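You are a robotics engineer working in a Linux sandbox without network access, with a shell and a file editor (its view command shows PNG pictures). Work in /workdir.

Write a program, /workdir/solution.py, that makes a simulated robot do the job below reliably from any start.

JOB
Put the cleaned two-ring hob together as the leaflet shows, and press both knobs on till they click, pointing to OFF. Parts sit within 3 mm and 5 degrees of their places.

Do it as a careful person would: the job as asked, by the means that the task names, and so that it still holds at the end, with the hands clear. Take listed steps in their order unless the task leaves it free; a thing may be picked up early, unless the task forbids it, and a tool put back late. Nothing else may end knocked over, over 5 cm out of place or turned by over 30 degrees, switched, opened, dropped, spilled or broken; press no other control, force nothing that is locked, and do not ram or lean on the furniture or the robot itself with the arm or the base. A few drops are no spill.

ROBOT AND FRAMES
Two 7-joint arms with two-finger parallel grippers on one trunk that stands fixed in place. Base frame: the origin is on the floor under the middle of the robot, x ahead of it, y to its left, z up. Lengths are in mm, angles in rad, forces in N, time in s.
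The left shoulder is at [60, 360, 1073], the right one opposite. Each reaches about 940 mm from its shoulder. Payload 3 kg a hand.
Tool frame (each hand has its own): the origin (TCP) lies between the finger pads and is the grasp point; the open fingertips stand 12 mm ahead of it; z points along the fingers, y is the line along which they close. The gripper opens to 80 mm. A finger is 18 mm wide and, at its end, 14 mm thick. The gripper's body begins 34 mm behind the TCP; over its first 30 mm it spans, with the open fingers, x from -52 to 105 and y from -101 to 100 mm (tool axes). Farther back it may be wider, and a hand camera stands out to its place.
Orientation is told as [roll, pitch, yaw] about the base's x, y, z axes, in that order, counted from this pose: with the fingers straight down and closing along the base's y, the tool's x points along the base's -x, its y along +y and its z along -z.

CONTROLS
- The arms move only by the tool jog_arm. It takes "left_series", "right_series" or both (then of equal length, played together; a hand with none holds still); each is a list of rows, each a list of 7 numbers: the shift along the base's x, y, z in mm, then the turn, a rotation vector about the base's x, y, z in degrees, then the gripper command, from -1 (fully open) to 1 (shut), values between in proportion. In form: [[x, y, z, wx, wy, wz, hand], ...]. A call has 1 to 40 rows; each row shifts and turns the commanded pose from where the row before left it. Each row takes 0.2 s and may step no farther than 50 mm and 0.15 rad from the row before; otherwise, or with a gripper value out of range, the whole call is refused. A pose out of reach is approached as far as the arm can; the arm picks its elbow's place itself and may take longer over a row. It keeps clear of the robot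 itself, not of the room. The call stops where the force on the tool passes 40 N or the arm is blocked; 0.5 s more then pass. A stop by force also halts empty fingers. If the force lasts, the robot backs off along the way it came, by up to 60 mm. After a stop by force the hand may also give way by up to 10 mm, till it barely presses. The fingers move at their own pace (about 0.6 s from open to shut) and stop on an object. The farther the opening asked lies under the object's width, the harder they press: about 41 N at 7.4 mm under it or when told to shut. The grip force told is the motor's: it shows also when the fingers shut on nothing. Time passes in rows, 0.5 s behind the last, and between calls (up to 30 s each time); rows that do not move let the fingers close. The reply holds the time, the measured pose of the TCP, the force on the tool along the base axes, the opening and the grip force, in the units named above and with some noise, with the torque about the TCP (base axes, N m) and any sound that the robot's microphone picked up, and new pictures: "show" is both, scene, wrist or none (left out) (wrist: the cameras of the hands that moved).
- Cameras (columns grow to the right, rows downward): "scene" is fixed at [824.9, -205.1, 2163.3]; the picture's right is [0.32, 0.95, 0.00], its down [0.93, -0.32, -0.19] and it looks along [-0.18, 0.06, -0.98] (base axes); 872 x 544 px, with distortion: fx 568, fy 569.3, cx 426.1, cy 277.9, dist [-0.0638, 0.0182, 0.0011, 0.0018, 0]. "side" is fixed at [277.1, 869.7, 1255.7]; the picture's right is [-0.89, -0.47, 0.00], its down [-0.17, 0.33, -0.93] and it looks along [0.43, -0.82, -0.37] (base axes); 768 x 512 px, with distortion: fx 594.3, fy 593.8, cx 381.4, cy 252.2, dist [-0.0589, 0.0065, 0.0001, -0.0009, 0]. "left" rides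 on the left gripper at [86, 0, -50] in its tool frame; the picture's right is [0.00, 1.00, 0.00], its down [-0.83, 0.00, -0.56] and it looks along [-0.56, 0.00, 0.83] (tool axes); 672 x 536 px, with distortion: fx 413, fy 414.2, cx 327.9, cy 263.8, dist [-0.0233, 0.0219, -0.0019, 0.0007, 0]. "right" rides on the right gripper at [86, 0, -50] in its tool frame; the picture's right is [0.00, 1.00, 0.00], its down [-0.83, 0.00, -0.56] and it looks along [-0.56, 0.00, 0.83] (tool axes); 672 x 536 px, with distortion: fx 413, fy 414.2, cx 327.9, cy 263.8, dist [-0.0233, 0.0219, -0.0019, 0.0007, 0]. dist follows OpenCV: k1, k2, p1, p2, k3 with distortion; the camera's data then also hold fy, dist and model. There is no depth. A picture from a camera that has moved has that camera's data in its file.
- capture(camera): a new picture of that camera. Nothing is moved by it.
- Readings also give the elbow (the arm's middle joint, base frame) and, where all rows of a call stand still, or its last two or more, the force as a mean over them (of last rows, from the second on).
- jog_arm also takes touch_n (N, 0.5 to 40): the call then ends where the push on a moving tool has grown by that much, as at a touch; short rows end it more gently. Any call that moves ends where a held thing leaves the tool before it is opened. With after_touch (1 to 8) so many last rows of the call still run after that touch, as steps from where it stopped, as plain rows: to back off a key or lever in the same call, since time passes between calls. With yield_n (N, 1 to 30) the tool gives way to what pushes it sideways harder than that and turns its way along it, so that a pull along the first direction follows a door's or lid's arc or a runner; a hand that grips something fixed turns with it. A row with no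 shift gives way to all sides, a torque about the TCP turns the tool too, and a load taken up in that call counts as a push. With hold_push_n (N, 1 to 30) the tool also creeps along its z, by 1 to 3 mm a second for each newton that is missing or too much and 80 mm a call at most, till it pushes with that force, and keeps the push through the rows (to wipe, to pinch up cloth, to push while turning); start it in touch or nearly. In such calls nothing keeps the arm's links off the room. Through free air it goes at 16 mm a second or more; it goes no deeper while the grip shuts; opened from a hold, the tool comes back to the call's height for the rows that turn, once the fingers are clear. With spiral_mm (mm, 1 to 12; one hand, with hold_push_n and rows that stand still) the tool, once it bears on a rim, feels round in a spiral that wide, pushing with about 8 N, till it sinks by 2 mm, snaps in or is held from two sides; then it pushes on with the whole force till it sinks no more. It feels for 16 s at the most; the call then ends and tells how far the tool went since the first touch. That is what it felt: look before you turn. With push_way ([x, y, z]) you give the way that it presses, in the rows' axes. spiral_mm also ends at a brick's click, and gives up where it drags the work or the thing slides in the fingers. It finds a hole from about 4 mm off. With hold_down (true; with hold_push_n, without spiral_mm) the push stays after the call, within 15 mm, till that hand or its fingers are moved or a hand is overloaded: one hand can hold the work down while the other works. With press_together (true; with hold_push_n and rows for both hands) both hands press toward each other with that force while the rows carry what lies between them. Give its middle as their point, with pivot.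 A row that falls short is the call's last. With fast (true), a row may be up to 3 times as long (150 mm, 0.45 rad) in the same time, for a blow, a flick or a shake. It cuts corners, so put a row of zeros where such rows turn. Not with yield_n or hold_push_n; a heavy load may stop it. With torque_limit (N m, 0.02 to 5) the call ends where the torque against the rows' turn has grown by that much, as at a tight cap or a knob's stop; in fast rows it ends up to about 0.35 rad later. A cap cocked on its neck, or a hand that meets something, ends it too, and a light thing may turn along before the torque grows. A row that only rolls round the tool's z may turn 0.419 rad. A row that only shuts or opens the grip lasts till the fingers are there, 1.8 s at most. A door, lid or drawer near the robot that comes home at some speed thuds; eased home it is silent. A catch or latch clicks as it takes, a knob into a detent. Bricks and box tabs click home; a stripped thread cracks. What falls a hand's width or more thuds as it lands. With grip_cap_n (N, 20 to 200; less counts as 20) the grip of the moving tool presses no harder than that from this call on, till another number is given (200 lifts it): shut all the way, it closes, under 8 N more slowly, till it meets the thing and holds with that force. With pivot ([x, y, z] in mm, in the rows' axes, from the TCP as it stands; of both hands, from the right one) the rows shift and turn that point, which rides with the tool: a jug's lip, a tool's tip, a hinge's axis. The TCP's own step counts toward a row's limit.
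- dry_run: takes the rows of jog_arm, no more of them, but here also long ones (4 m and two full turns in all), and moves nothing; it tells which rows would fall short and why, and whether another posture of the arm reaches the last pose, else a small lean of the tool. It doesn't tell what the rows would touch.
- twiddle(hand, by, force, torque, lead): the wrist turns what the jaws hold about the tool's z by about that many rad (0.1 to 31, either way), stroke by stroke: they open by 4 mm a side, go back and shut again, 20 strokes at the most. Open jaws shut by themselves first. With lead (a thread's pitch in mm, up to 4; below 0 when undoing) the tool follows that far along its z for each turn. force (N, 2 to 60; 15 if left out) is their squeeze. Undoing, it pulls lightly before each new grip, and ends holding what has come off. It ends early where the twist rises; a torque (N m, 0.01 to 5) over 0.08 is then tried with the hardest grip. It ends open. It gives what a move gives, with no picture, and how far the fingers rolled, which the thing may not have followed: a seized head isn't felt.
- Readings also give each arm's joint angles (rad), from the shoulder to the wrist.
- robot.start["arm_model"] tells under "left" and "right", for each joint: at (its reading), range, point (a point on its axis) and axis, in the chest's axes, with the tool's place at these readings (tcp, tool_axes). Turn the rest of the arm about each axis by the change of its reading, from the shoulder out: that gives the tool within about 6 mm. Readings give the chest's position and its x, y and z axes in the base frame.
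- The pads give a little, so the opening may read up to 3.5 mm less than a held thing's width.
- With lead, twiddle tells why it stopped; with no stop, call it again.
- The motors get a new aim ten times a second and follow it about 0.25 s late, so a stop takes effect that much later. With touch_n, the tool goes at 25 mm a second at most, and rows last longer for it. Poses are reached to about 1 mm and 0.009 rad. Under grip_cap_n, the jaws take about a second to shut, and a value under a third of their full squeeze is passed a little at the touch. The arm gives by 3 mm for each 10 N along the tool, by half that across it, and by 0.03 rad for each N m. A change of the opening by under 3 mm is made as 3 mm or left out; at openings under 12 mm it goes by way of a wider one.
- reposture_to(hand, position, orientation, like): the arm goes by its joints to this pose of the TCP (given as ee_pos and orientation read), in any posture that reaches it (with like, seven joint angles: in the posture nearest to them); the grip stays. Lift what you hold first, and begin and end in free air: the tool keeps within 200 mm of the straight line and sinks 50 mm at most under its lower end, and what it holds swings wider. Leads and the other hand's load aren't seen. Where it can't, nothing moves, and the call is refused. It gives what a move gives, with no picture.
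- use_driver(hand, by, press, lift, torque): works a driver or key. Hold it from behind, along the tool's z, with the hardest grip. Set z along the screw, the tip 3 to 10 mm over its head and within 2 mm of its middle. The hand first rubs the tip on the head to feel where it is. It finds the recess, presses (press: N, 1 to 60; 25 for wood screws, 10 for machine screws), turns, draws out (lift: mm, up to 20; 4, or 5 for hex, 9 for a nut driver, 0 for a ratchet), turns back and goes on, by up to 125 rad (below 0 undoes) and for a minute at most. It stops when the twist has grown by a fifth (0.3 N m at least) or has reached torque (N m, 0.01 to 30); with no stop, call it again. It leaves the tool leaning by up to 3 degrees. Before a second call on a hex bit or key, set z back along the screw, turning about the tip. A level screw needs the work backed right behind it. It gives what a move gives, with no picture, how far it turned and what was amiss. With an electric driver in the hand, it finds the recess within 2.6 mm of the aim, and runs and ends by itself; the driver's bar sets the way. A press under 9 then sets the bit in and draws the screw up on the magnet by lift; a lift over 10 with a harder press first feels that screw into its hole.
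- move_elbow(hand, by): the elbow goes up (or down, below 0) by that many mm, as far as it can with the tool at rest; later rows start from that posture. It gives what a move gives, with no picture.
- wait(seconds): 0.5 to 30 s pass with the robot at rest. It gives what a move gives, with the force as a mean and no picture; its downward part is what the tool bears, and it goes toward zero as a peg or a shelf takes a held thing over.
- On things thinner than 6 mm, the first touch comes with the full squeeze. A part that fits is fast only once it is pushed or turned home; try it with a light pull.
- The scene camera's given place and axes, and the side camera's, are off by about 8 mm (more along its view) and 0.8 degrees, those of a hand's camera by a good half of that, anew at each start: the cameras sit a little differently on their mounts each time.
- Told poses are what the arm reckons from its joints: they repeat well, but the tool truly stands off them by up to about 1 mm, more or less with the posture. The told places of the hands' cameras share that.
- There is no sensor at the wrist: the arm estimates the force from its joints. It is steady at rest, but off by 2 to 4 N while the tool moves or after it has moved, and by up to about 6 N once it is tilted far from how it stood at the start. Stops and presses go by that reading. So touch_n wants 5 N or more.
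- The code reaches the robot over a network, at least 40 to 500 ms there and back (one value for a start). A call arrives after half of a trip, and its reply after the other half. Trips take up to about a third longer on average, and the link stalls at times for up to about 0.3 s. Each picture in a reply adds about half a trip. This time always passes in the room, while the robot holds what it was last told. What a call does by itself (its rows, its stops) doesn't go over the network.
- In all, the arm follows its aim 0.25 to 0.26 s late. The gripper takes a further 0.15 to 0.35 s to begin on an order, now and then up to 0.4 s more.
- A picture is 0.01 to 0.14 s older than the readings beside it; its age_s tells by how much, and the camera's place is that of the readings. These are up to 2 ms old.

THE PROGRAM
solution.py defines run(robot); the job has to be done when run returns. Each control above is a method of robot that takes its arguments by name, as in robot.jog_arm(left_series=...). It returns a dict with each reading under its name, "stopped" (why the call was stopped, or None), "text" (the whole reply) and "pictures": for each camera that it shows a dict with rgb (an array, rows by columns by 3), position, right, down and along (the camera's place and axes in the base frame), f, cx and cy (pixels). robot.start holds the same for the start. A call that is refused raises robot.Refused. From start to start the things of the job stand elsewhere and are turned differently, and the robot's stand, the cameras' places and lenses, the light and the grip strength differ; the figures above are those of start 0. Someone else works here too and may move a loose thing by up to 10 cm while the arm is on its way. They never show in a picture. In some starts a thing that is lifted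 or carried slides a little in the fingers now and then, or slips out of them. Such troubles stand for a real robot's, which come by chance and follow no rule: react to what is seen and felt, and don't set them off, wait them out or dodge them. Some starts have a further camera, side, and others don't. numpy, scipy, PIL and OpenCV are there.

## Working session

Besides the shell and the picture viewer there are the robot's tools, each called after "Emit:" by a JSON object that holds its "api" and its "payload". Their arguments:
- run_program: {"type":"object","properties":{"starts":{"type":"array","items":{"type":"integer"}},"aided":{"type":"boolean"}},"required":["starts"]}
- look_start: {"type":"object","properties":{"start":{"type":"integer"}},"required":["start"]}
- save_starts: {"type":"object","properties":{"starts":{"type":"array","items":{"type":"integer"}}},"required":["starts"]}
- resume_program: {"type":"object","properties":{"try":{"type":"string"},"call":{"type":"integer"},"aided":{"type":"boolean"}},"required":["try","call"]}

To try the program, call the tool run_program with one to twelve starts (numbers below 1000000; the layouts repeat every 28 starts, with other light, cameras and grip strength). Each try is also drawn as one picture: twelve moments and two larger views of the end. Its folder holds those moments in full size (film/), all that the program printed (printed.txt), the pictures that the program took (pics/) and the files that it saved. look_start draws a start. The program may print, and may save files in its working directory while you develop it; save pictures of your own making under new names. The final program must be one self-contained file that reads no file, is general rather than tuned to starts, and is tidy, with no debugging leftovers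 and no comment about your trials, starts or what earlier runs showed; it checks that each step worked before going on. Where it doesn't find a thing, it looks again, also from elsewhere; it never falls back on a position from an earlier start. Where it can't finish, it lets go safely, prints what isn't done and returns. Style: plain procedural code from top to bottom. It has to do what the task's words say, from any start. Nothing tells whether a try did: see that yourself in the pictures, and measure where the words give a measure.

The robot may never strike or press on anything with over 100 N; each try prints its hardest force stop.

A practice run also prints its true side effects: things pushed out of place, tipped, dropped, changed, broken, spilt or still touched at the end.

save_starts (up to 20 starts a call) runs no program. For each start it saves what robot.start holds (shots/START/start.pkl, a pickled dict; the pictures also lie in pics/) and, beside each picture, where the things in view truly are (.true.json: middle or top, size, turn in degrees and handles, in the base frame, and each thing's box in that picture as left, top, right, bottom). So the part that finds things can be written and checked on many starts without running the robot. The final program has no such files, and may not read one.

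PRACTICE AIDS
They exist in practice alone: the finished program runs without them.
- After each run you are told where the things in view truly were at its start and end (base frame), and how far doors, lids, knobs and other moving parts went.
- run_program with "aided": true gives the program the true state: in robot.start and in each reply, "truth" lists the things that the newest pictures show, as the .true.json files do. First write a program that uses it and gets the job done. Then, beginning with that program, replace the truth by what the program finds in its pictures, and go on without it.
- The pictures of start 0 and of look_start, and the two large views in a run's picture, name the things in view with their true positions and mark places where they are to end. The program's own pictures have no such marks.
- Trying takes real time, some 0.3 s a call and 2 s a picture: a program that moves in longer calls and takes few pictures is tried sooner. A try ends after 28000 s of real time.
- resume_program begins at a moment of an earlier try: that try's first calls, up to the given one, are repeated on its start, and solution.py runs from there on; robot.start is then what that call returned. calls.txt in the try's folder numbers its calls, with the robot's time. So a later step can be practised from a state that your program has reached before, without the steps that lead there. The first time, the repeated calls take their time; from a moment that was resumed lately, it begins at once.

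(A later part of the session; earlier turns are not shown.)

Emit:
{"api": "run_program", "payload": {"starts": [5,8,22,0,1,3,4,6,7,9,10,11], "aided": true}}

```text
start 5: the program ran to its end; ended at 737 s after 313 calls; force stops 0; side effects: none; picture: runs/015_start5/film.png
truly, at the start (base frame, mm): large drip pan middle [842.0, 303.0, 832.0], turned -92.0 degrees; large burner head middle [549.0, -626.0, 837.0], turned 14.0 degrees; large flame ring middle [688.0, 460.0, 832.0], turned -92.0 degrees; large burner cap middle [783.0, 456.0, 830.0], turned -92.0 degrees; large pan support middle [645.0, 307.0, 861.0], turned -92.0 degrees; small drip pan middle [831.0, -455.0, 832.0], turned -90.0 degrees; small burner head middle [590.0, 488.0, 836.0], turned 57.0 degrees; small flame ring middle [650.0, -787.0, 829.0], turned -165.0 degrees; small burner cap middle [715.0, -710.0, 829.0], turned 17.0 degrees; small pan support middle [644.0, -450.0, 856.0], turned -90.0 degrees; wok ring middle [866.0, -721.0, 834.0], turned 26.0 degrees; two-ring hob knob middle [913.0, 523.0, 837.0], turned -158.0 degrees; two-ring hob knob middle [705.0, -605.0, 837.0], turned 139.0 degrees; leaflet middle [898.0, -80.0, 1090.0], turned -90.0 degrees; two-ring hob middle [701.0, -90.0, 875.0], turned -90.0 degrees; drying mat middle [744.0, 373.0, 821.0], turned -92.0 degrees
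truly, at the end (base frame, mm): large drip pan middle [729.0, 50.0, 907.0], turned -155.0 degrees; large burner head middle [725.0, 50.0, 917.0], turned -92.0 degrees; large flame ring middle [730.0, 51.0, 931.0], turned -93.0 degrees; large burner cap middle [730.0, 50.0, 942.0], turned -92.0 degrees; large pan support middle [729.0, 51.0, 936.0], turned -90.0 degrees; small drip pan middle [730.0, -215.0, 907.0], turned -89.0 degrees; small burner head middle [725.0, -215.0, 917.0], turned -90.0 degrees; small flame ring middle [730.0, -214.0, 931.0], turned -165.0 degrees; small burner cap middle [729.0, -215.0, 948.0], turned -98.0 degrees; small pan support middle [730.0, -215.0, 931.0], turned -90.0 degrees; wok ring middle [730.0, 50.0, 976.0], turned 40.0 degrees; two-ring hob knob middle [601.0, -40.0, 915.0], turned -90.0 degrees; two-ring hob knob middle [601.0, -120.0, 915.0], turned -90.0 degrees; drying mat middle [744.0, 373.0, 821.0], turned -92.0 degrees; drying mat middle [750.0, -535.0, 821.0], turned -90.0 degrees
truly, parts that move: top left dish cupboard drawer slides from 0 (shut) to 308 (open) mm: 0 at the start, 0 to 0 on the way, 0 at the end; top right dish cupboard drawer slides from 0 (shut) to 308 (open) mm: 0 at the start, 0 to 0 on the way, 0 at the end; left dish cupboard door turns from 0 (shut) to 108 (open) degrees: 0 at the start, 0 to 0 on the way, 0 at the end; right dish cupboard door turns from 0 (shut) to 108 (open) degrees: 0 at the start, 0 to 0 on the way, 0 at the end
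small burner cap: the right hand did not get where it was to go (stopped in row 10 (right hand): the held thing left the tool; the commanded pose is now the measured one)
small burner cap: the small burner cap has slipped out of the hand
The hob is put together.

start 8: the program ran to its end; ended at 327 s after 157 calls; force stops 0; side effects: twin small ring is still touched; picture: runs/015_start8/film.png
truly, at the start (base frame, mm): large drip pan middle [852.0, 302.0, 832.0], turned -91.0 degrees; large burner head middle [574.0, -613.0, 836.0], turned 95.0 degrees; large flame ring middle [694.0, 454.0, 832.0], turned -91.0 degrees; large burner cap middle [843.0, 501.0, 830.0], turned 76.0 degrees; large pan support middle [655.0, 299.0, 861.0], turned -91.0 degrees; small drip pan middle [814.0, -446.0, 832.0], turned 90.0 degrees; small burner head middle [600.0, 447.0, 836.0], turned -51.0 degrees; small flame ring middle [894.0, -599.0, 832.0], turned 170.0 degrees; small burner cap middle [598.0, -698.0, 830.0], turned 2.0 degrees; small pan support middle [644.0, -450.0, 856.0], turned -90.0 degrees; wok ring middle [851.0, -725.0, 834.0], turned 85.0 degrees; two-ring hob knob middle [929.0, 521.0, 837.0], turned 17.0 degrees; two-ring hob knob middle [711.0, -746.0, 834.0], turned 47.0 degrees; two-ring hob middle [701.0, -90.0, 875.0], turned -90.0 degrees; leaflet middle [898.0, -80.0, 1090.0], turned -90.0 degrees; drying mat middle [752.0, 368.0, 821.0], turned -91.0 degrees
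truly, at the end (base frame, mm): large drip pan middle [729.0, 50.0, 907.0], turned -151.0 degrees; large burner head middle [725.0, 51.0, 917.0], turned -90.0 degrees; large flame ring middle [730.0, 50.0, 931.0], turned -91.0 degrees; large burner cap middle [843.0, 501.0, 830.0], turned 76.0 degrees; large pan support middle [655.0, 299.0, 861.0], turned -91.0 degrees; small drip pan middle [729.0, -215.0, 907.0], turned 90.0 degrees; small burner head middle [724.0, -216.0, 917.0], turned -90.0 degrees; small flame ring middle [735.0, -214.0, 1029.0], turned 179.0 degrees; small burner cap middle [598.0, -698.0, 830.0], turned 2.0 degrees; small pan support middle [644.0, -450.0, 856.0], turned -90.0 degrees; wok ring middle [851.0, -725.0, 834.0], turned 85.0 degrees; two-ring hob knob middle [929.0, 521.0, 837.0], turned 17.0 degrees; two-ring hob knob middle [711.0, -746.0, 834.0], turned 47.0 degrees; leaflet middle [898.0, -80.0, 1090.0], turned -90.0 degrees; two-ring hob middle [701.0, -90.0, 875.0], turned -90.0 degrees; drying mat middle [752.0, 368.0, 821.0], turned -91.0 degrees
truly, parts that move: top left dish cupboard drawer slides from 0 (shut) to 308 (open) mm: 0 at the start, 0 to 0 on the way, 0 at the end; top right dish cupboard drawer slides from 0 (shut) to 308 (open) mm: 0 at the start, 0 to 0 on the way, 0 at the end; left dish cupboard door turns from 0 (shut) to 108 (open) degrees: 0 at the start, 0 to 0 on the way, 0 at the end
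small flame ring: no way to set the small flame ring down
small flame ring: no way to set the small flame ring down
small flame ring: no way to set the small flame ring down
small flame ring: no way to set the small flame ring down
small flame ring: no way to set the small flame ring down
small flame ring: no way to set the small flame ring down
small flame ring: no way to set the small flame ring down
small flame ring: no way to set the small flame ring down
small flame ring: no way to set the small flame ring down
small flame ring: no way to set the small flame ring down
Stopped: the small flame ring could not be put in its place
Could not clear the hands: no way to set the small flame ring down
Not done: small flame ring, large burner cap, small burner cap, large pan support, small pan support, wok ring, left knob, right knob

start 22: the program ran to its end; ended at 212 s after 85 calls; force stops 0; side effects: twin large head is still touched; picture: runs/015_start22/film.png
truly, at the start (base frame, mm): large drip pan middle [851.0, 305.0, 832.0], turned -90.0 degrees; large burner head middle [867.0, -751.0, 833.0], turned -16.0 degrees; large flame ring middle [691.0, 455.0, 832.0], turned -90.0 degrees; large burner cap middle [914.0, 485.0, 830.0], turned 101.0 degrees; large pan support middle [654.0, 300.0, 861.0], turned -90.0 degrees; small drip pan middle [831.0, -455.0, 832.0], turned -90.0 degrees; small burner head middle [578.0, 476.0, 836.0], turned -77.0 degrees; small flame ring middle [555.0, -588.0, 832.0], turned -2.0 degrees; small burner cap middle [728.0, -584.0, 830.0], turned 49.0 degrees; small pan support middle [644.0, -450.0, 856.0], turned -90.0 degrees; wok ring middle [861.0, -615.0, 835.0], turned 0.0 degrees; two-ring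 hob knob middle [794.0, 524.0, 837.0], turned -158.0 degrees; two-ring hob knob middle [704.0, -793.0, 834.0], turned 143.0 degrees; two-ring hob middle [701.0, -90.0, 875.0], turned -90.0 degrees; leaflet middle [898.0, -80.0, 1090.0], turned -90.0 degrees; drying mat middle [750.0, 370.0, 821.0], turned -90.0 degrees
truly, at the end (base frame, mm): large drip pan middle [729.0, 50.0, 907.0], turned -150.0 degrees; large burner head middle [617.0, -680.0, 836.0], turned -90.0 degrees; large flame ring middle [691.0, 455.0, 832.0], turned -90.0 degrees; large burner cap middle [914.0, 485.0, 830.0], turned 101.0 degrees; large pan support middle [654.0, 300.0, 861.0], turned -90.0 degrees; small drip pan middle [729.0, -215.0, 907.0], turned -45.0 degrees; small burner head middle [578.0, 476.0, 836.0], turned -77.0 degrees; small flame ring middle [555.0, -588.0, 832.0], turned -2.0 degrees; small burner cap middle [728.0, -584.0, 830.0], turned 49.0 degrees; small pan support middle [644.0, -450.0, 856.0], turned -90.0 degrees; wok ring middle [861.0, -615.0, 835.0], turned 0.0 degrees; two-ring hob knob middle [794.0, 524.0, 837.0], turned -158.0 degrees; two-ring hob knob middle [704.0, -793.0, 834.0], turned 143.0 degrees; drying mat middle [750.0, -535.0, 821.0], turned -90.0 degrees; top right dish cupboard drawer middle [671.0, -385.0, 647.0], slid to 0.0 (shut 0.0, open 308.0); drying mat middle [750.0, 370.0, 821.0], turned -90.0 degrees
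truly, parts that move: top left dish cupboard drawer slides from 0 (shut) to 308 (open) mm: 0 at the start, 0 to 0 on the way, 0 at the end; top right dish cupboard drawer slides from 0 (shut) to 308 (open) mm: 0 at the start, 0 to 0 on the way, 0 at the end
Stopped: -1.025 is not a number from -1 to 1
Could not clear the hands: -1.025 is not a number from -1 to 1
Not done: large burner head, small burner head, large flame ring, small flame ring, large burner cap, small burner cap, large pan support, small pan support, wok ring, left knob, right knob

start 0: the program ran to its end; ended at 264 s after 93 calls; force stops 0; side effects: none; picture: runs/015_start0/film.png
truly, at the start (base frame, mm): large drip pan middle [841.0, 253.0, 832.0], turned -93.0 degrees; large burner head middle [573.0, -645.0, 836.0], turned -103.0 degrees; large flame ring middle [689.0, 411.0, 832.0], turned -93.0 degrees; large burner cap middle [784.0, 406.0, 830.0], turned -93.0 degrees; large pan support middle [644.0, 258.0, 861.0], turned -93.0 degrees; small drip pan middle [831.0, -505.0, 832.0], turned -90.0 degrees; small burner head middle [602.0, 453.0, 836.0], turned 177.0 degrees; small flame ring middle [684.0, -842.0, 829.0], turned -112.0 degrees; small burner cap middle [692.0, -675.0, 830.0], turned 140.0 degrees; small pan support middle [644.0, -500.0, 856.0], turned -90.0 degrees; wok ring middle [877.0, -696.0, 835.0], turned 154.0 degrees; two-ring hob knob middle [868.0, 391.0, 837.0], turned -38.0 degrees; two-ring hob knob middle [594.0, -792.0, 834.0], turned 91.0 degrees; two-ring hob middle [701.0, -140.0, 875.0], turned -90.0 degrees; drying mat middle [743.0, 323.0, 821.0], turned -93.0 degrees; leaflet middle [898.0, -130.0, 1090.0],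 turned -90.0 degrees
truly, at the end (base frame, mm): large drip pan middle [729.0, -1.0, 907.0], turned -153.0 degrees; large burner head middle [576.0, -643.0, 836.0], turned -104.0 degrees; large flame ring middle [689.0, 411.0, 832.0], turned -93.0 degrees; large burner cap middle [784.0, 406.0, 830.0], turned -93.0 degrees; large pan support middle [644.0, 258.0, 861.0], turned -93.0 degrees; small drip pan middle [729.0, -265.0, 907.0], turned -45.0 degrees; small burner head middle [602.0, 453.0, 836.0], turned 177.0 degrees; small flame ring middle [684.0, -842.0, 829.0], turned -112.0 degrees; small burner cap middle [692.0, -675.0, 830.0], turned 140.0 degrees; small pan support middle [644.0, -500.0, 856.0], turned -90.0 degrees; wok ring middle [877.0, -696.0, 835.0], turned 154.0 degrees; two-ring hob knob middle [868.0, 391.0, 837.0], turned -38.0 degrees; two-ring hob knob middle [594.0, -792.0, 834.0], turned 91.0 degrees; drying mat middle [743.0, 323.0, 821.0], turned -93.0 degrees; drying mat middle [750.0, -585.0, 821.0], turned -90.0 degrees; two-ring hob middle [701.0, -140.0, 875.0], turned -90.0 degrees
truly, parts that move: top left dish cupboard drawer slides from 0 (shut) to 308 (open) mm: 0 at the start, 0 to 0 on the way, 0 at the end; top right dish cupboard drawer slides from 0 (shut) to 308 (open) mm: 0 at the start, 0 to 0 on the way, 0 at the end
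large burner head: the large burner head has slipped out of the hand
large burner head: no way to grip the large burner head
large burner head: no way to grip the large burner head
large burner head: no way to grip the large burner head
large burner head: no way to grip the large burner head
large burner head: no way to grip the large burner head
large burner head: no way to grip the large burner head
large burner head: no way to grip the large burner head
large burner head: no way to grip the large burner head
large burner head: no way to grip the large burner head
Stopped: the large burner head could not be put in its place
Not done: large burner head, small burner head, large flame ring, small flame ring, large burner cap, small burner cap, large pan support, small pan support, wok ring, left knob, right knob

start 1: the program ran to its end; ended at 692 s after 309 calls; force stops 0; side effects: none; picture: runs/015_start1/film.png
truly, at the start (base frame, mm): large drip pan middle [840.0, 304.0, 832.0], turned -93.0 degrees; large burner head middle [603.0, -614.0, 836.0], turned 25.0 degrees; large flame ring middle [698.0, 501.0, 832.0], turned -32.0 degrees; large burner cap middle [803.0, 478.0, 830.0], turned -98.0 degrees; large pan support middle [643.0, 308.0, 861.0], turned -93.0 degrees; small drip pan middle [831.0, -479.0, 832.0], turned -90.0 degrees; small burner head middle [560.0, 480.0, 836.0], turned -172.0 degrees; small flame ring middle [653.0, -723.0, 832.0], turned 83.0 degrees; small burner cap middle [737.0, -689.0, 830.0], turned -40.0 degrees; small pan support middle [644.0, -475.0, 856.0], turned -90.0 degrees; wok ring middle [857.0, -686.0, 835.0], turned 94.0 degrees; two-ring hob knob middle [893.0, 461.0, 837.0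], turned -6.0 degrees; two-ring hob knob middle [579.0, -720.0, 837.0], turned 164.0 degrees; leaflet middle [898.0, -80.0, 1090.0], turned -90.0 degrees; two-ring hob middle [701.0, -90.0, 875.0], turned -90.0 degrees; drying mat middle [742.0, 374.0, 821.0], turned -93.0 degrees
truly, at the end (base frame, mm): large drip pan middle [729.0, 50.0, 907.0], turned -153.0 degrees; large burner head middle [725.0, 50.0, 917.0], turned -89.0 degrees; large flame ring middle [730.0, 50.0, 931.0], turned -31.0 degrees; large burner cap middle [729.0, 50.0, 942.0], turned -101.0 degrees; large pan support middle [729.0, 50.0, 936.0], turned -90.0 degrees; small drip pan middle [729.0, -215.0, 907.0], turned -44.0 degrees; small burner head middle [725.0, -215.0, 917.0], turned -90.0 degrees; small flame ring middle [729.0, -215.0, 931.0], turned 83.0 degrees; small burner cap middle [730.0, -215.0, 942.0], turned -40.0 degrees; small pan support middle [729.0, -215.0, 931.0], turned -90.0 degrees; wok ring middle [729.0, 48.0, 976.0], turned 94.0 degrees; two-ring hob knob middle [601.0, -40.0, 915.0], turned -90.0 degrees; two-ring hob knob middle [601.0, -120.0, 915.0], turned -90.0 degrees; drying mat middle [743.0, 373.0, 821.0], turned -92.0 degrees; drying mat middle [752.0, -559.0, 821.0], turned -90.0 degrees
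truly, parts that move: top right dish cupboard drawer slides from 0 (shut) to 308 (open) mm: 0 at the start, 0 to 0 on the way, 0 at the end; top left dish cupboard drawer slides from 0 (shut) to 308 (open) mm: 0 at the start, 0 to 0 on the way, 0 at the end; right dish cupboard door turns from 0 (shut) to 108 (open) degrees: 0 at the start, 0 to 0 on the way, 0 at the end; left dish cupboard door turns from 0 (shut) to 108 (open) degrees: 0 at the start, 0 to 0 on the way, 0 at the end
large pan support: the large pan support has slipped out of the hand
large pan support: the large pan support has slipped out of the hand
The hob is put together.

start 3: the program ran to its end; ended at 622 s after 291 calls; force stops 0; side effects: none; picture: runs/015_start3/film.png
truly, at the start (base frame, mm): large drip pan middle [851.0, 255.0, 832.0], turned -90.0 degrees; large burner head middle [573.0, -679.0, 836.0], turned -13.0 degrees; large flame ring middle [701.0, 437.0, 832.0], turned -30.0 degrees; large burner cap middle [793.0, 397.0, 830.0], turned 8.0 degrees; large pan support middle [654.0, 250.0, 861.0], turned -90.0 degrees; small drip pan middle [825.0, -525.0, 832.0], turned -89.0 degrees; small burner head middle [566.0, 426.0, 836.0], turned 161.0 degrees; small flame ring middle [684.0, -712.0, 832.0], turned 79.0 degrees; small burner cap middle [603.0, -826.0, 827.0], turned -38.0 degrees; small pan support middle [638.0, -523.0, 856.0], turned -89.0 degrees; wok ring middle [825.0, -760.0, 835.0], turned 94.0 degrees; two-ring hob knob middle [866.0, 442.0, 837.0], turned -12.0 degrees; two-ring hob knob middle [715.0, -791.0, 836.0], turned -33.0 degrees; two-ring hob middle [701.0, -140.0, 875.0], turned -90.0 degrees; leaflet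 middle [898.0, -130.0, 1090.0], turned -90.0 degrees; drying mat middle [750.0, 320.0, 821.0], turned -90.0 degrees
truly, at the end (base frame, mm): large drip pan middle [729.0, -1.0, 907.0], turned -150.0 degrees; large burner head middle [725.0, 0.0, 917.0], turned -90.0 degrees; large flame ring middle [729.0, 0.0, 931.0], turned -30.0 degrees; large burner cap middle [729.0, 0.0, 942.0], turned 8.0 degrees; large pan support middle [729.0, 0.0, 936.0], turned -90.0 degrees; small drip pan middle [729.0, -265.0, 907.0], turned -44.0 degrees; small burner head middle [724.0, -266.0, 917.0], turned -90.0 degrees; small flame ring middle [729.0, -265.0, 931.0], turned 79.0 degrees; small burner cap middle [729.0, -265.0, 942.0], turned -38.0 degrees; small pan support middle [729.0, -265.0, 931.0], turned -90.0 degrees; wok ring middle [729.0, -1.0, 976.0], turned 106.0 degrees; two-ring hob knob middle [601.0, -90.0, 915.0], turned -90.0 degrees; two-ring hob knob middle [601.0, -170.0, 915.0], turned -90.0 degrees; drying mat middle [751.0, 320.0, 821.0], turned -90.0 degrees; drying mat middle [745.0, -606.0, 821.0], turned -89.0 degrees; two-ring hob middle [701.0, -140.0, 875.0], turned -90.0 degrees
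truly, parts that move: top right dish cupboard drawer slides from 0 (shut) to 308 (open) mm: 0 at the start, 0 to 0 on the way, 0 at the end; top left dish cupboard drawer slides from 0 (shut) to 308 (open) mm: 0 at the start, 0 to 0 on the way, 0 at the end; right dish cupboard door turns from 0 (shut) to 108 (open) degrees: 0 at the start, 0 to 0 on the way, 0 at the end
The hob is put together.

start 4: the program ran to its end; ended at 649 s after 299 calls; force stops 0; side effects: none; picture: runs/015_start4/film.png
truly, at the start (base frame, mm): large drip pan middle [831.0, 280.0, 832.0], turned -179.0 degrees; large burner head middle [597.0, -598.0, 836.0], turned -50.0 degrees; large flame ring middle [685.0, 460.0, 832.0], turned -92.0 degrees; large burner cap middle [773.0, 510.0, 830.0], turned -46.0 degrees; large pan support middle [643.0, 306.0, 861.0], turned -92.0 degrees; small drip pan middle [831.0, -455.0, 832.0], turned -90.0 degrees; small burner head middle [607.0, 525.0, 836.0], turned -7.0 degrees; small flame ring middle [721.0, -580.0, 832.0], turned 91.0 degrees; small burner cap middle [718.0, -753.0, 827.0], turned 101.0 degrees; small pan support middle [644.0, -450.0, 856.0], turned -90.0 degrees; wok ring middle [842.0, -691.0, 835.0], turned -106.0 degrees; two-ring hob knob middle [776.0, 408.0, 837.0], turned -94.0 degrees; two-ring hob knob middle [853.0, -556.0, 837.0], turned 84.0 degrees; leaflet middle [898.0, -80.0, 1090.0], turned -90.0 degrees; two-ring hob middle [701.0, -90.0, 875.0], turned -90.0 degrees; drying mat middle [741.0, 373.0, 821.0], turned -92.0 degrees
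truly, at the end (base frame, mm): large drip pan middle [729.0, 50.0, 907.0], turned 165.0 degrees; large burner head middle [724.0, 50.0, 917.0], turned -89.0 degrees; large flame ring middle [729.0, 50.0, 931.0], turned -92.0 degrees; large burner cap middle [729.0, 50.0, 942.0], turned -49.0 degrees; large pan support middle [729.0, 50.0, 936.0], turned -90.0 degrees; small drip pan middle [729.0, -215.0, 907.0], turned -45.0 degrees; small burner head middle [725.0, -214.0, 917.0], turned -91.0 degrees; small flame ring middle [729.0, -215.0, 931.0], turned 91.0 degrees; small burner cap middle [730.0, -215.0, 942.0], turned 101.0 degrees; small pan support middle [729.0, -216.0, 931.0], turned -90.0 degrees; wok ring middle [729.0, 50.0, 976.0], turned -90.0 degrees; two-ring hob knob middle [601.0, -40.0, 915.0], turned -90.0 degrees; two-ring hob knob middle [601.0, -120.0, 915.0], turned -90.0 degrees; drying mat middle [741.0, 373.0, 821.0], turned -92.0 degrees; drying mat middle [750.0, -535.0, 821.0], turned -90.0 degrees
truly, parts that move: top left dish cupboard drawer slides from 0 (shut) to 308 (open) mm: 0 at the start, 0 to 0 on the way, 0 at the end; top right dish cupboard drawer slides from 0 (shut) to 308 (open) mm: 0 at the start, 0 to 0 on the way, 0 at the end; left dish cupboard door turns from 0 (shut) to 108 (open) degrees: 0 at the start, 0 to 0 on the way, 0 at the end
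wok ring: the wok ring has slipped out of the hand
The hob is put together.

start 6: the program ran to its end; ended at 672 s after 299 calls; force stops 0; side effects: none; picture: runs/015_start6/film.png
truly, at the start (base frame, mm): large drip pan middle [854.0, 315.0, 832.0], turned -90.0 degrees; large burner head middle [578.0, -578.0, 836.0], turned -95.0 degrees; large flame ring middle [695.0, 466.0, 832.0], turned -90.0 degrees; large burner cap middle [777.0, 519.0, 830.0], turned -25.0 degrees; large pan support middle [657.0, 311.0, 861.0], turned -90.0 degrees; small drip pan middle [831.0, -455.0, 832.0], turned -90.0 degrees; small burner head middle [591.0, 461.0, 836.0], turned 136.0 degrees; small flame ring middle [725.0, -642.0, 832.0], turned -156.0 degrees; small burner cap middle [637.0, -775.0, 827.0], turned -126.0 degrees; small pan support middle [644.0, -450.0, 856.0], turned -90.0 degrees; wok ring middle [859.0, -643.0, 835.0], turned 156.0 degrees; two-ring hob knob middle [918.0, 504.0, 837.0], turned 9.0 degrees; two-ring hob knob middle [656.0, -694.0, 837.0], turned -116.0 degrees; leaflet middle [898.0, -80.0, 1090.0], turned -90.0 degrees; two-ring hob middle [701.0, -90.0, 875.0], turned -90.0 degrees; drying mat middle [754.0, 381.0, 821.0], turned -90.0 degrees
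truly, at the end (base frame, mm): large drip pan middle [731.0, 50.0, 907.0], turned -149.0 degrees; large burner head middle [724.0, 51.0, 917.0], turned -90.0 degrees; large flame ring middle [730.0, 50.0, 931.0], turned -90.0 degrees; large burner cap middle [729.0, 50.0, 942.0], turned -30.0 degrees; large pan support middle [729.0, 51.0, 936.0], turned -90.0 degrees; small drip pan middle [730.0, -215.0, 907.0], turned -45.0 degrees; small burner head middle [725.0, -215.0, 917.0], turned -90.0 degrees; small flame ring middle [730.0, -215.0, 931.0], turned -157.0 degrees; small burner cap middle [731.0, -215.0, 942.0], turned -124.0 degrees; small pan support middle [730.0, -215.0, 931.0], turned -90.0 degrees; wok ring middle [729.0, 49.0, 976.0], turned 152.0 degrees; two-ring hob knob middle [601.0, -40.0, 915.0], turned -90.0 degrees; two-ring hob knob middle [601.0, -120.0, 915.0], turned -90.0 degrees; drying mat middle [754.0, 381.0, 821.0], turned -90.0 degrees; drying mat middle [751.0, -534.0, 821.0], turned -90.0 degrees
truly, parts that move: top left dish cupboard drawer slides from 0 (shut) to 308 (open) mm: 0 at the start, 0 to 0 on the way, 0 at the end; top right dish cupboard drawer slides from 0 (shut) to 308 (open) mm: 0 at the start, 0 to 0 on the way, 0 at the end; left dish cupboard door turns from 0 (shut) to 108 (open) degrees: 0 at the start, 0 to 0 on the way, 0 at the end; right dish cupboard door turns from 0 (shut) to 108 (open) degrees: 0 at the start, 0 to 0 on the way, 0 at the end
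The hob is put together.

start 7: the program ran to its end; ended at 932 s after 364 calls; force stops 0; side effects: none; picture: runs/015_start7/film.png
truly, at the start (base frame, mm): large drip pan middle [845.0, 300.0, 832.0], turned -91.0 degrees; large burner head middle [584.0, -629.0, 836.0], turned 21.0 degrees; large flame ring middle [692.0, 440.0, 832.0], turned -162.0 degrees; large burner cap middle [796.0, 472.0, 830.0], turned -34.0 degrees; large pan support middle [647.0, 299.0, 861.0], turned -91.0 degrees; small drip pan middle [846.0, -507.0, 832.0], turned -93.0 degrees; small burner head middle [601.0, 514.0, 836.0], turned 75.0 degrees; small flame ring middle [730.0, -778.0, 829.0], turned 135.0 degrees; small burner cap middle [569.0, -737.0, 829.0], turned 77.0 degrees; small pan support middle [639.0, -478.0, 856.0], turned -88.0 degrees; wok ring middle [870.0, -710.0, 835.0], turned -96.0 degrees; two-ring hob knob middle [892.0, 453.0, 837.0], turned -146.0 degrees; two-ring hob knob middle [698.0, -613.0, 837.0], turned 38.0 degrees; two-ring hob middle [701.0, -90.0, 875.0], turned -90.0 degrees; drying mat middle [745.0, 367.0, 821.0], turned -91.0 degrees; leaflet middle [898.0, -80.0, 1090.0], turned -90.0 degrees
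truly, at the end (base frame, mm): large drip pan middle [730.0, 50.0, 907.0], turned -152.0 degrees; large burner head middle [724.0, 50.0, 917.0], turned -90.0 degrees; large flame ring middle [729.0, 49.0, 931.0], turned -86.0 degrees; large burner cap middle [729.0, 50.0, 942.0], turned -34.0 degrees; large pan support middle [729.0, 50.0, 936.0], turned -90.0 degrees; small drip pan middle [730.0, -216.0, 907.0], turned -64.0 degrees; small burner head middle [724.0, -215.0, 917.0], turned -90.0 degrees; small flame ring middle [730.0, -215.0, 931.0], turned 135.0 degrees; small burner cap middle [730.0, -214.0, 942.0], turned 149.0 degrees; small pan support middle [729.0, -215.0, 931.0], turned -90.0 degrees; wok ring middle [729.0, 49.0, 976.0], turned -50.0 degrees; two-ring hob knob middle [601.0, -40.0, 915.0], turned -90.0 degrees; two-ring hob knob middle [601.0, -120.0, 915.0], turned -90.0 degrees; drying mat middle [745.0, 367.0, 821.0], turned -91.0 degrees; drying mat middle [747.0, -559.0, 821.0], turned -88.0 degrees
truly, parts that move: top right dish cupboard drawer slides from 0 (shut) to 308 (open) mm: 0 at the start, 0 to 0 on the way, 0 at the end; top left dish cupboard drawer slides from 0 (shut) to 308 (open) mm: 0 at the start, 0 to 0 on the way, 0 at the end; left dish cupboard door turns from 0 (shut) to 108 (open) degrees: 0 at the start, 0 to 0 on the way, 0 at the end
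small burner head: the left hand did not get where it was to go (stopped in row 4 (left hand): the held thing left the tool; the commanded pose is now the measured one)
small burner head: the small burner head has slipped out of the hand
small burner head: the small burner head was not seen well enough to grip it
wok ring: the right hand did not get where it was to go (stopped in row 10 (right hand): the held thing left the tool; the commanded pose is now the measured one)
wok ring: the wok ring has slipped out of the hand
right knob: the right hand did not get where it was to go (stopped in row 14 (right hand): the held thing left the tool; the commanded pose is now the measured one)
right knob: the right knob has slipped out of the hand
The hob is put together.

start 9: the program ran to its end; ended at 313 s after 148 calls; force stops 0; side effects: twin large ring is still touched; picture: runs/015_start9/film.png
truly, at the start (base frame, mm): large drip pan middle [851.0, 255.0, 832.0], turned -90.0 degrees; large burner head middle [565.0, -628.0, 836.0], turned -168.0 degrees; large flame ring middle [909.0, 389.0, 832.0], turned 90.0 degrees; large burner cap middle [786.0, 405.0, 830.0], turned -90.0 degrees; large pan support middle [654.0, 250.0, 861.0], turned -90.0 degrees; small drip pan middle [831.0, -505.0, 832.0], turned -90.0 degrees; small burner head middle [613.0, 415.0, 836.0], turned -72.0 degrees; small flame ring middle [688.0, -619.0, 832.0], turned 95.0 degrees; small burner cap middle [636.0, -742.0, 830.0], turned -55.0 degrees; small pan support middle [644.0, -500.0, 856.0], turned -90.0 degrees; wok ring middle [881.0, -690.0, 835.0], turned 91.0 degrees; two-ring hob knob middle [921.0, 478.0, 837.0], turned 160.0 degrees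; two-ring hob knob middle [654.0, -827.0, 834.0], turned 2.0 degrees; leaflet middle [898.0, -130.0, 1090.0], turned -90.0 degrees; two-ring hob middle [701.0, -140.0, 875.0], turned -90.0 degrees
truly, at the end (base frame, mm): large drip pan middle [729.0, 0.0, 907.0], turned -150.0 degrees; large burner head middle [725.0, 0.0, 917.0], turned -90.0 degrees; large flame ring middle [729.0, 0.0, 1025.0], turned 90.0 degrees; large burner cap middle [787.0, 404.0, 830.0], turned -90.0 degrees; large pan support middle [655.0, 249.0, 861.0], turned -90.0 degrees; small drip pan middle [729.0, -264.0, 907.0], turned -45.0 degrees; small burner head middle [725.0, -266.0, 917.0], turned -90.0 degrees; small flame ring middle [688.0, -619.0, 832.0], turned 95.0 degrees; small burner cap middle [636.0, -742.0, 830.0], turned -55.0 degrees; small pan support middle [644.0, -500.0, 856.0], turned -90.0 degrees; wok ring middle [881.0, -690.0, 835.0], turned 91.0 degrees; two-ring hob knob middle [922.0, 478.0, 837.0], turned 160.0 degrees; two-ring hob knob middle [654.0, -827.0, 834.0], turned 2.0 degrees; leaflet middle [898.0, -130.0, 1090.0], turned -90.0 degrees; two-ring hob middle [701.0, -140.0, 875.0], turned -90.0 degrees; drying mat middle [751.0, 319.0, 821.0], turned -90.0 degrees
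truly, parts that move: top left dish cupboard drawer slides from 0 (shut) to 308 (open) mm: 0 at the start, 0 to 0 on the way, 0 at the end; top right dish cupboard drawer slides from 0 (shut) to 308 (open) mm: 0 at the start, 0 to 0 on the way, 0 at the end
large flame ring: no way to set the large flame ring down
large flame ring: no way to set the large flame ring down
large flame ring: no way to set the large flame ring down
large flame ring: no way to set the large flame ring down
large flame ring: no way to set the large flame ring down
large flame ring: no way to set the large flame ring down
large flame ring: no way to set the large flame ring down
large flame ring: no way to set the large flame ring down
large flame ring: no way to set the large flame ring down
large flame ring: no way to set the large flame ring down
Stopped: the large flame ring could not be put in its place
Could not clear the hands: no way to set the large flame ring down
Not done: large flame ring, small flame ring, large burner cap, small burner cap, large pan support, small pan support, wok ring, left knob, right knob

start 10: the program ran to its end; ended at 655 s after 275 calls; force stops 0; side effects: none; picture: runs/015_start10/film.png
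truly, at the start (base frame, mm): large drip pan middle [851.0, 205.0, 832.0], turned -90.0 degrees; large burner head middle [599.0, -705.0, 836.0], turned -51.0 degrees; large flame ring middle [685.0, 408.0, 832.0], turned -85.0 degrees; large burner cap middle [775.0, 408.0, 830.0], turned 13.0 degrees; large pan support middle [654.0, 200.0, 861.0], turned -90.0 degrees; small drip pan middle [834.0, -564.0, 832.0], turned -91.0 degrees; small burner head middle [601.0, 389.0, 836.0], turned 92.0 degrees; small flame ring middle [742.0, -683.0, 832.0], turned 2.0 degrees; small burner cap middle [743.0, -849.0, 827.0], turned -61.0 degrees; small pan support middle [647.0, -557.0, 856.0], turned -91.0 degrees; wok ring middle [863.0, -725.0, 835.0], turned -1.0 degrees; two-ring hob knob middle [923.0, 428.0, 837.0], turned 170.0 degrees; two-ring hob knob middle [613.0, -858.0, 834.0], turned -159.0 degrees; drying mat middle [750.0, 270.0, 821.0], turned -90.0 degrees; leaflet middle [898.0, -180.0, 1090.0], turned -90.0 degrees; two-ring hob middle [701.0, -190.0, 875.0], turned -90.0 degrees
truly, at the end (base frame, mm): large drip pan middle [729.0, -49.0, 907.0], turned -149.0 degrees; large burner head middle [725.0, -50.0, 917.0], turned -89.0 degrees; large flame ring middle [730.0, -50.0, 931.0], turned -85.0 degrees; large burner cap middle [729.0, -49.0, 942.0], turned 13.0 degrees; large pan support middle [728.0, -50.0, 936.0], turned -91.0 degrees; small drip pan middle [729.0, -315.0, 907.0], turned -46.0 degrees; small burner head middle [724.0, -314.0, 917.0], turned -90.0 degrees; small flame ring middle [729.0, -315.0, 931.0], turned 2.0 degrees; small burner cap middle [729.0, -315.0, 942.0], turned -61.0 degrees; small pan support middle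 [730.0, -315.0, 931.0], turned -90.0 degrees; wok ring middle [741.0, -50.0, 982.0], turned -61.0 degrees; two-ring hob knob middle [923.0, 428.0, 837.0], turned 170.0 degrees; two-ring hob knob middle [613.0, -858.0, 834.0], turned -159.0 degrees; two-ring hob middle [701.0, -190.0, 875.0], turned -90.0 degrees; drying mat middle [750.0, 270.0, 821.0], turned -90.0 degrees; drying mat middle [752.0, -643.0, 821.0], turned -91.0 degrees
truly, parts that move: top left dish cupboard drawer slides from 0 (shut) to 308 (open) mm: 0 at the start, 0 to 0 on the way, 0 at the end; top right dish cupboard drawer slides from 0 (shut) to 308 (open) mm: 0 at the start, 0 to 0 on the way, 0 at the end; left dish cupboard door turns from 0 (shut) to 108 (open) degrees: 0 at the start, 0 to 0 on the way, 0 at the end
wok ring: the wok ring does not go down into its place
wok ring: the wok ring is not seen in its place
wok ring: no way to grip the wok ring
wok ring: no way to grip the wok ring
wok ring: no way to grip the wok ring
wok ring: no way to grip the wok ring
wok ring: no way to grip the wok ring
wok ring: no way to grip the wok ring
Stopped: the wok ring could not be put in its place
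Not done: wok ring, left knob, right knob

start 11: the program ran to its end; ended at 592 s after 274 calls; force stops 0; side effects: none; picture: runs/015_start11/film.png
truly, at the start (base frame, mm): large drip pan middle [851.0, 305.0, 832.0], turned -90.0 degrees; large burner head middle [597.0, -598.0, 836.0], turned -50.0 degrees; large flame ring middle [691.0, 455.0, 832.0], turned -90.0 degrees; large burner cap middle [786.0, 455.0, 830.0], turned -90.0 degrees; large pan support middle [654.0, 300.0, 861.0], turned -90.0 degrees; small drip pan middle [831.0, -455.0, 832.0], turned -90.0 degrees; small burner head middle [593.0, 481.0, 836.0], turned 7.0 degrees; small flame ring middle [751.0, -594.0, 832.0], turned 118.0 degrees; small burner cap middle [660.0, -750.0, 827.0], turned 63.0 degrees; small pan support middle [644.0, -450.0, 856.0], turned -90.0 degrees; wok ring middle [873.0, -665.0, 835.0], turned 91.0 degrees; two-ring hob knob middle [702.0, 519.0, 837.0], turned 97.0 degrees; two-ring hob knob middle [582.0, -748.0, 834.0], turned 121.0 degrees; two-ring hob middle [701.0, -90.0, 875.0], turned -90.0 degrees; leaflet middle [898.0, -80.0, 1090.0], turned -90.0 degrees; drying mat middle [750.0, 370.0, 821.0], turned -90.0 degrees
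truly, at the end (base frame, mm): large drip pan middle [729.0, 50.0, 907.0], turned -150.0 degrees; large burner head middle [724.0, 50.0, 917.0], turned -90.0 degrees; large flame ring middle [729.0, 50.0, 931.0], turned -90.0 degrees; large burner cap middle [729.0, 50.0, 942.0], turned -90.0 degrees; large pan support middle [729.0, 51.0, 936.0], turned -90.0 degrees; small drip pan middle [729.0, -215.0, 907.0], turned -45.0 degrees; small burner head middle [725.0, -215.0, 917.0], turned -90.0 degrees; small flame ring middle [730.0, -215.0, 931.0], turned 118.0 degrees; small burner cap middle [730.0, -215.0, 942.0], turned 63.0 degrees; small pan support middle [730.0, -215.0, 931.0], turned -90.0 degrees; wok ring middle [729.0, 48.0, 976.0], turned 90.0 degrees; two-ring hob knob middle [601.0, -40.0, 915.0], turned -90.0 degrees; two-ring hob knob middle [601.0, -120.0, 915.0], turned -90.0 degrees; drying mat middle [750.0, 370.0, 821.0], turned -90.0 degrees; drying mat middle [750.0, -535.0, 821.0], turned -90.0 degrees
truly, parts that move: top left dish cupboard drawer slides from 0 (shut) to 308 (open) mm: 0 at the start, 0 to 0 on the way, 0 at the end; top right dish cupboard drawer slides from 0 (shut) to 308 (open) mm: 0 at the start, 0 to 0 on the way, 0 at the end; left dish cupboard door turns from 0 (shut) to 108 (open) degrees: 0 at the start, 0 to 0 on the way, 0 at the end; right dish cupboard door turns from 0 (shut) to 108 (open) degrees: 0 at the start, 0 to 0 on the way, 0 at the end
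The hob is put together.
```

```bash
cd /workdir && f(){ awk -v p="$2" '/^==/{on=index($0,p)>0} on' runs/015_start$1/log.txt | cut -c1-260 | head -${3:-40}; echo; }; f 5 "small burner cap"; f 8 "small flame" 24; f 9 "large flame" 22; f 0 "large burner head" 20
```

```text
== small burner cap call 177 t 432.9 cpu 65
   pick plan ('right', '(715.7,-712.6,840.1 y-75.0 t8.5)', 48, True, 'reach 672')
   look v51 q0.86 (715.4,-709.5,822.3 y0.0 t9.3) moved [-0.2  0.4  0.2]  ERR [ 0.4 -0.6  0.2] dyaw 0 ttilt 10
   pick plan ('right', '(715.4,-712.4,840.3 y-75.0 t9.3)', 48, True, 'reach 673')
      #182 r {'touch_n': 8} [ 716.  -711.7  840.2] F [0.9, -0.4, -0.8] gap 69.9  []
   hold v52 q0.82 gap 46.8 (715.4,-709.1,862.5 y-0.0 t9.6) change [-0.1  0.2  0.5] [ 0.3 -0.1 -0. ]  ERR [ 0.3 -0.3  1.3] dyaw 0 ttilt 10
      #186 r {} [ 721.1 -518.6  930.6] F [0.4, 0.1, -0.7] gap 0.0 stopped in row 10 (right hand): the held thing left the tool; the commanded pose is now the measured one []
      SHORT #186 right goal (729.7,-214.7,970.5 y0.0 t0.3) now (721.1,-518.6,930.6 y-45.6 t5.5) q [-0.131, 0.564, -0.148, 1.635, 0.208, 0.981, 0.421] elbow [294.1, -403.0, 1297.0] reach 676 ["right joints allow a turn about the tool's z of: [1.745, -4.538]", '
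PRINT small burner cap: the right hand did not get where it was to go (stopped in row 10 (right hand): the held thing left the tool; the commanded pose is now the measured one)
   hold v53 q0.00 gap 0.0 (720.7,-516.7,937.9 y29.3 t5.8) change [-0.  0.  0.] [-0.  0.  0.]  ERR [-21.4  13.6 114.8] dyaw 0 ttilt 180
PRINT small burner cap: the small burner cap has slipped out of the hand
  survey ['small burner cap'] [ 720.7 -516.7  937.9]
  survey pics 54 54
      small burner cap (740.2,-531.4,821.5 y0.0 t2.5)
      right knob (702.0,-614.6,822.3 y-126.4 t2.2)
   pick plan ('right', '(740.9,-531.2,839.7 y0.0 t2.5)', 48, True, 'reach 623')
   look v55 q0.89 (742.3,-531.4,819.3 y0.0 t0.1) moved [ 2.2 -0.  -2.2]  ERR [ 0.4 -0.4 -3.7] dyaw 0 ttilt 180
   pick plan ('right', '(742.4,-531.4,837.5 y0.0 t0.1)', 48, True, 'reach 616')
      #197 r {'touch_n': 8} [ 742.3 -531.2  837.7] F [0.8, -0.4, -0.3] gap 69.7  []
   hold v56 q0.78 gap 46.3 (742.4,-531.7,858.8 y0.0 t0.3) change [ 0.2 -0.1 -0.3] [ 0.  -0.4  0.2]  ERR [ 0.4  0.3 -3.2] dyaw 0 ttilt 180
   hold v57 q0.72 gap 46.3 (729.4,-215.0,953.2 y-0.1 t0.1) change [-0.2 -0.   0.1] [-0.1 -0.2  0. ]  ERR [ 0.4  0.  -3.8] dyaw 0 ttilt 179
      #204 r {'touch_n': 6} [ 729.7 -214.8  955.8] F [1.0, -0.5, 1.1] gap 46.3 stopped in row 7 (right hand): the force on the tool changed by as much as was asked; the commanded pose now l []
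   lowered to (729.6,-214.7,954.2 y-0.2 t0.6) miss [ 0.1 -0.1  1.6] reach 606
   look v58 q0.88 (729.6,-214.7,937.5 y-0.1 t0.8) moved [0.  0.1 0.1]  ERR [ 0.7  0.2 -3.5] dyaw 0 ttilt 180
   seat True (0.1,0.0,1.7 y-0.1 t0.8)

== small flame ring call 133 t 294.7 cpu 60
   pick plan ('right', '(894.0,-597.6,842.0 y-15.1 t26.2)', 47, True, 'reach 702')
   look v38 q0.68 (894.8,-599.0,822.8 y-0.0 t0.7) moved [-2.  -0.7  1.4]  ERR [ 0.7 -0.1 -0. ] dyaw 0 ttilt 0
   pick plan ('right', '(891.5,-598.2,843.3 y-15.1 t27.6)', 47, True, 'reach 696')
      #138 r {'touch_n': 8} [ 891.7 -598.1  843.1] F [0.5, 1.0, 1.2] gap 68.8  []
   hold v39 q0.47 gap 47.4 (893.5,-600.0,861.0 y-0.3 t6.0) change [-1.3 -1.2 -1.5] [ 1.3  6.5 -0.3]  ERR [ 0.4 -1.3 -1.8] dyaw 0 ttilt 0
   hold v40 q0.56 gap 46.6 (721.1,-211.0,938.7 y1.6 t6.9) change [-7.7  3.  -2. ] [4.1 5.7 1.8]  ERR [-7.   1.4 -4.2] dyaw 0 ttilt 6
   hold v41 q0.79 gap 46.6 (725.2,-214.4,940.0 y14.9 t1.9) change [-3.8  1.  -1.1] [ 0.3  1.8 -0.2]  ERR [-9.5 -0.4 -5.8] dyaw 0 ttilt 13
PRINT small flame ring: no way to set the small flame ring down
   hold v42 q0.72 gap 46.6 (719.4,-214.5,958.0 y14.6 t6.5) change [-5.3  1.4 -7.1] [ 1.2  4.5 -0.3]  ERR [-14.6  -0.5 -12.8] dyaw 0 ttilt 13
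PRINT small flame ring: no way to set the small flame ring down
   hold v43 q0.66 gap 46.6 (708.7,-214.3,972.3 y13.8 t15.6) change [ -9.6   2.7 -12.2] [ 2.2  8.8 -0.8]  ERR [-23.8  -0.3 -23.9] dyaw 0 ttilt 13
PRINT small flame ring: no way to set the small flame ring down
   hold v44 q0.68 gap 46.6 (704.0,-213.5,989.0 y12.9 t21.7) change [-2.1  1.1 -8.2] [ 1.5  6.  -0.9]  ERR [-27.6   0.5 -31.4] dyaw 0 ttilt 13
PRINT small flame ring: no way to set the small flame ring down
   hold v45 q0.68 gap 46.6 (704.8,-213.7,988.8 y12.9 t21.8) change [ 0.7 -0.4  0. ] [-0.   0.   0.1]  ERR [-26.8   0.3 -31.7] dyaw 0 ttilt 13
PRINT small flame ring: no way to set the small flame ring down
   hold v46 q0.68 gap 46.6 (705.1,-213.9,988.6 y13.0 t21.8) change [ 0.3 -0.2  0. ] [ 0.  -0.   0.1]  ERR [-26.5   0.1 -31.8] dyaw 0 ttilt 13
PRINT small flame ring: no way to set the small flame ring down
   hold v47 q0.68 gap 46.6 (704.5,-213.7,988.9 y12.9 t21.8) change [-0.6  0.4  0. ] [ 0.  -0.  -0.1]  ERR [-27.1   0.3 -31.6] dyaw 0 ttilt 13
PRINT small flame ring: no way to set the small flame ring down
   hold v48 q0.67 gap 46.6 (704.4,-213.6,988.9 y12.9 t21.7) change [-0.1  0.1 -0. ] [ 0. -0. -0.]  ERR [-27.2   0.4 -31.5] dyaw 0 ttilt 13
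PRINT small flame ring: no way to set the small flame ring down
   hold v49 q0.68 gap 46.6 (704.2,-213.5,989.0 y12.9 t21.7) change [-0.1  0.1  0. ] [-0. -0. -0.]  ERR [-27.3   0.5 -31.5] dyaw 0 ttilt 13

== large flame ring call 126 t 284.1 cpu 58
   pick plan ('left', '(907.2,389.5,842.5 y0.1 t21.1)', 59, True, 'reach 695')
   look v39 q0.73 (909.8,388.3,823.3 y-0.1 t0.2) moved [ 0.1 -0.9  1.4]  ERR [-0.2 -0.6  0.5] dyaw 0 ttilt 0
   pick plan ('left', '(907.4,388.4,843.8 y-0.0 t20.9)', 59, True, 'reach 695')
      #131 l {'touch_n': 8} [907.1 388.6 843.6] F [-0.6, 2.0, -1.3] gap 80.0  []
   hold v40 q0.41 gap 58.6 (909.4,388.8,862.7 y0.3 t2.3) change [-0.1 -0.1 -0.3] [0.3 2.  0.1]  ERR [-0.2 -0.3 -0.1] dyaw 0 ttilt 1
   hold v41 q0.47 gap 58.6 (728.4,0.3,939.3 y-1.2 t21.4) change [-1.   0.7 -1.9] [-1.8 21.6 -0.9]  ERR [ 2.7  0.5 -3.2] dyaw 0 ttilt 2
PRINT large flame ring: no way to set the large flame ring down
   hold v42 q0.51 gap 58.6 (728.8,0.1,961.3 y-0.6 t29.9) change [ 1.7 -0.1 -2.9] [1.  8.6 1. ]  ERR [ 4.3  0.1 -6.7] dyaw 0 ttilt 2
PRINT large flame ring: no way to set the large flame ring down
   hold v43 q0.58 gap 58.6 (730.1,-0.7,978.9 y-0.8 t19.7) change [ 4.3 -1.  -5.1] [  0.6 -10.2  -0.2]  ERR [  4.2  -0.7 -12.4] dyaw 0 ttilt 2
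PRINT large flame ring: no way to set the large flame ring down
   hold v44 q0.70 gap 58.6 (723.9,-1.2,994.8 y-1.1 t25.2) change [ -2.9  -0.7 -10.8] [-0.1  5.5 -0.3]  ERR [ -1.2  -1.2 -21.9] dyaw 0 ttilt 2
PRINT large flame ring: no way to set the large flame ring down
   hold v45 q0.72 gap 58.6 (723.4,-1.3,993.7 y-1.2 t25.7) change [ 0.  -0.1 -1.2] [-0.   0.6 -0.1]  ERR [ -1.6  -1.3 -23. ] dyaw 0 ttilt 2
PRINT large flame ring: no way to set the large flame ring down
   hold v46 q0.73 gap 58.6 (723.7,-1.4,993.6 y-1.3 t25.7) change [ 0.3 -0.1  0. ] [-0.  -0.  -0.1]  ERR [ -1.3  -1.4 -23.1] dyaw 0 ttilt 2
PRINT large flame ring: no way to set the large flame ring down
   hold v47 q0.70 gap 58.6 (724.7,-1.5,994.5 y-1.3 t25.1) change [ 0.6 -0.   1.2] [-0.1 -0.6 -0. ]  ERR [ -0.4  -1.5 -22.1] dyaw 0 ttilt 2
PRINT large flame ring: no way to set the large flame ring down
   hold v48 q0.72 gap 58.6 (724.2,-1.5,993.4 y-1.4 t25.7) change [ 0.  -0.1 -1.3] [ 0.1  0.6 -0. ]  ERR [ -0.8  -1.5 -23.3] dyaw 0 ttilt 2
PRINT large flame ring: no way to set the large flame ring down

== large burner head call 76 t 210.9 cpu 53
   pick plan ('right', '(579.2,-646.8,845.5 y-33.3 t7.4)', 60, True, 'reach 532')
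   look v27 q0.79 (578.1,-646.5,821.6 y-13.2 t0.4) moved [-0.7 -0.4  1.2]  ERR [ 0.1 -0.4 -1.4] dyaw -0 ttilt 0
   pick plan ('right', '(577.9,-646.5,846.6 y-43.2 t0.4)', 60, True, 'reach 503')
   look v28 q0.81 (578.1,-646.6,822.0 y-13.1 t0.5) moved [-0.  -0.1  0.4]  ERR [ 0.1 -0.4 -1. ] dyaw -0 ttilt 0
   pick plan ('right', '(577.9,-646.5,847.0 y-43.1 t0.5)', 60, True, 'reach 503')
      #82 r {'touch_n': 8} [ 577.9 -645.9  847.1] F [-0.5, -0.1, 2.0] gap 79.5  []
      #84 r {} [ 577.3 -647.3  887.2] F [0.2, -1.2, -0.1] gap 47.9 stopped in row 5 (right hand): the held thing left the tool; the commanded pose is now the measured one []
      SHORT #84 right goal (577.9,-646.5,887.0 y-43.1 t0.5) now (577.3,-647.3,887.2 y-43.2 t0.7) q [-0.239, 0.393, -0.271, 2.07, 0.155, 0.688, 0.145] elbow [244.0, -428.0, 1335.0] reach 503 ["right joints allow a turn about the tool's z of: [2.443, -4.538]", '
   hold v29 q0.04 gap 47.9 (577.5,-647.5,862.2 y-13.2 t0.7) change [0. 0. 0.] [ 0.  0. -0.]  ERR [-3.5 -3.3 39.2] dyaw 1 ttilt 0
   hold v30 q0.06 gap 0.0 (728.5,-1.2,926.8 y0.2 t0.1) change [-0.  0.  0.] [ 0. -0. -0.]  ERR [147.5 641.8 103.8] dyaw 14 ttilt 0
PRINT large burner head: the large burner head has slipped out of the hand
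  survey ['large burner head'] [728.5  -1.2 926.8]
  survey pics 31 31
      large burner head (835.6,-64.3,902.0 y146.1 t36.9)
   pick plan None
PRINT large burner head: no way to grip the large burner head
   pick plan None
PRINT large burner head: no way to grip the large burner head
   pick plan None
```

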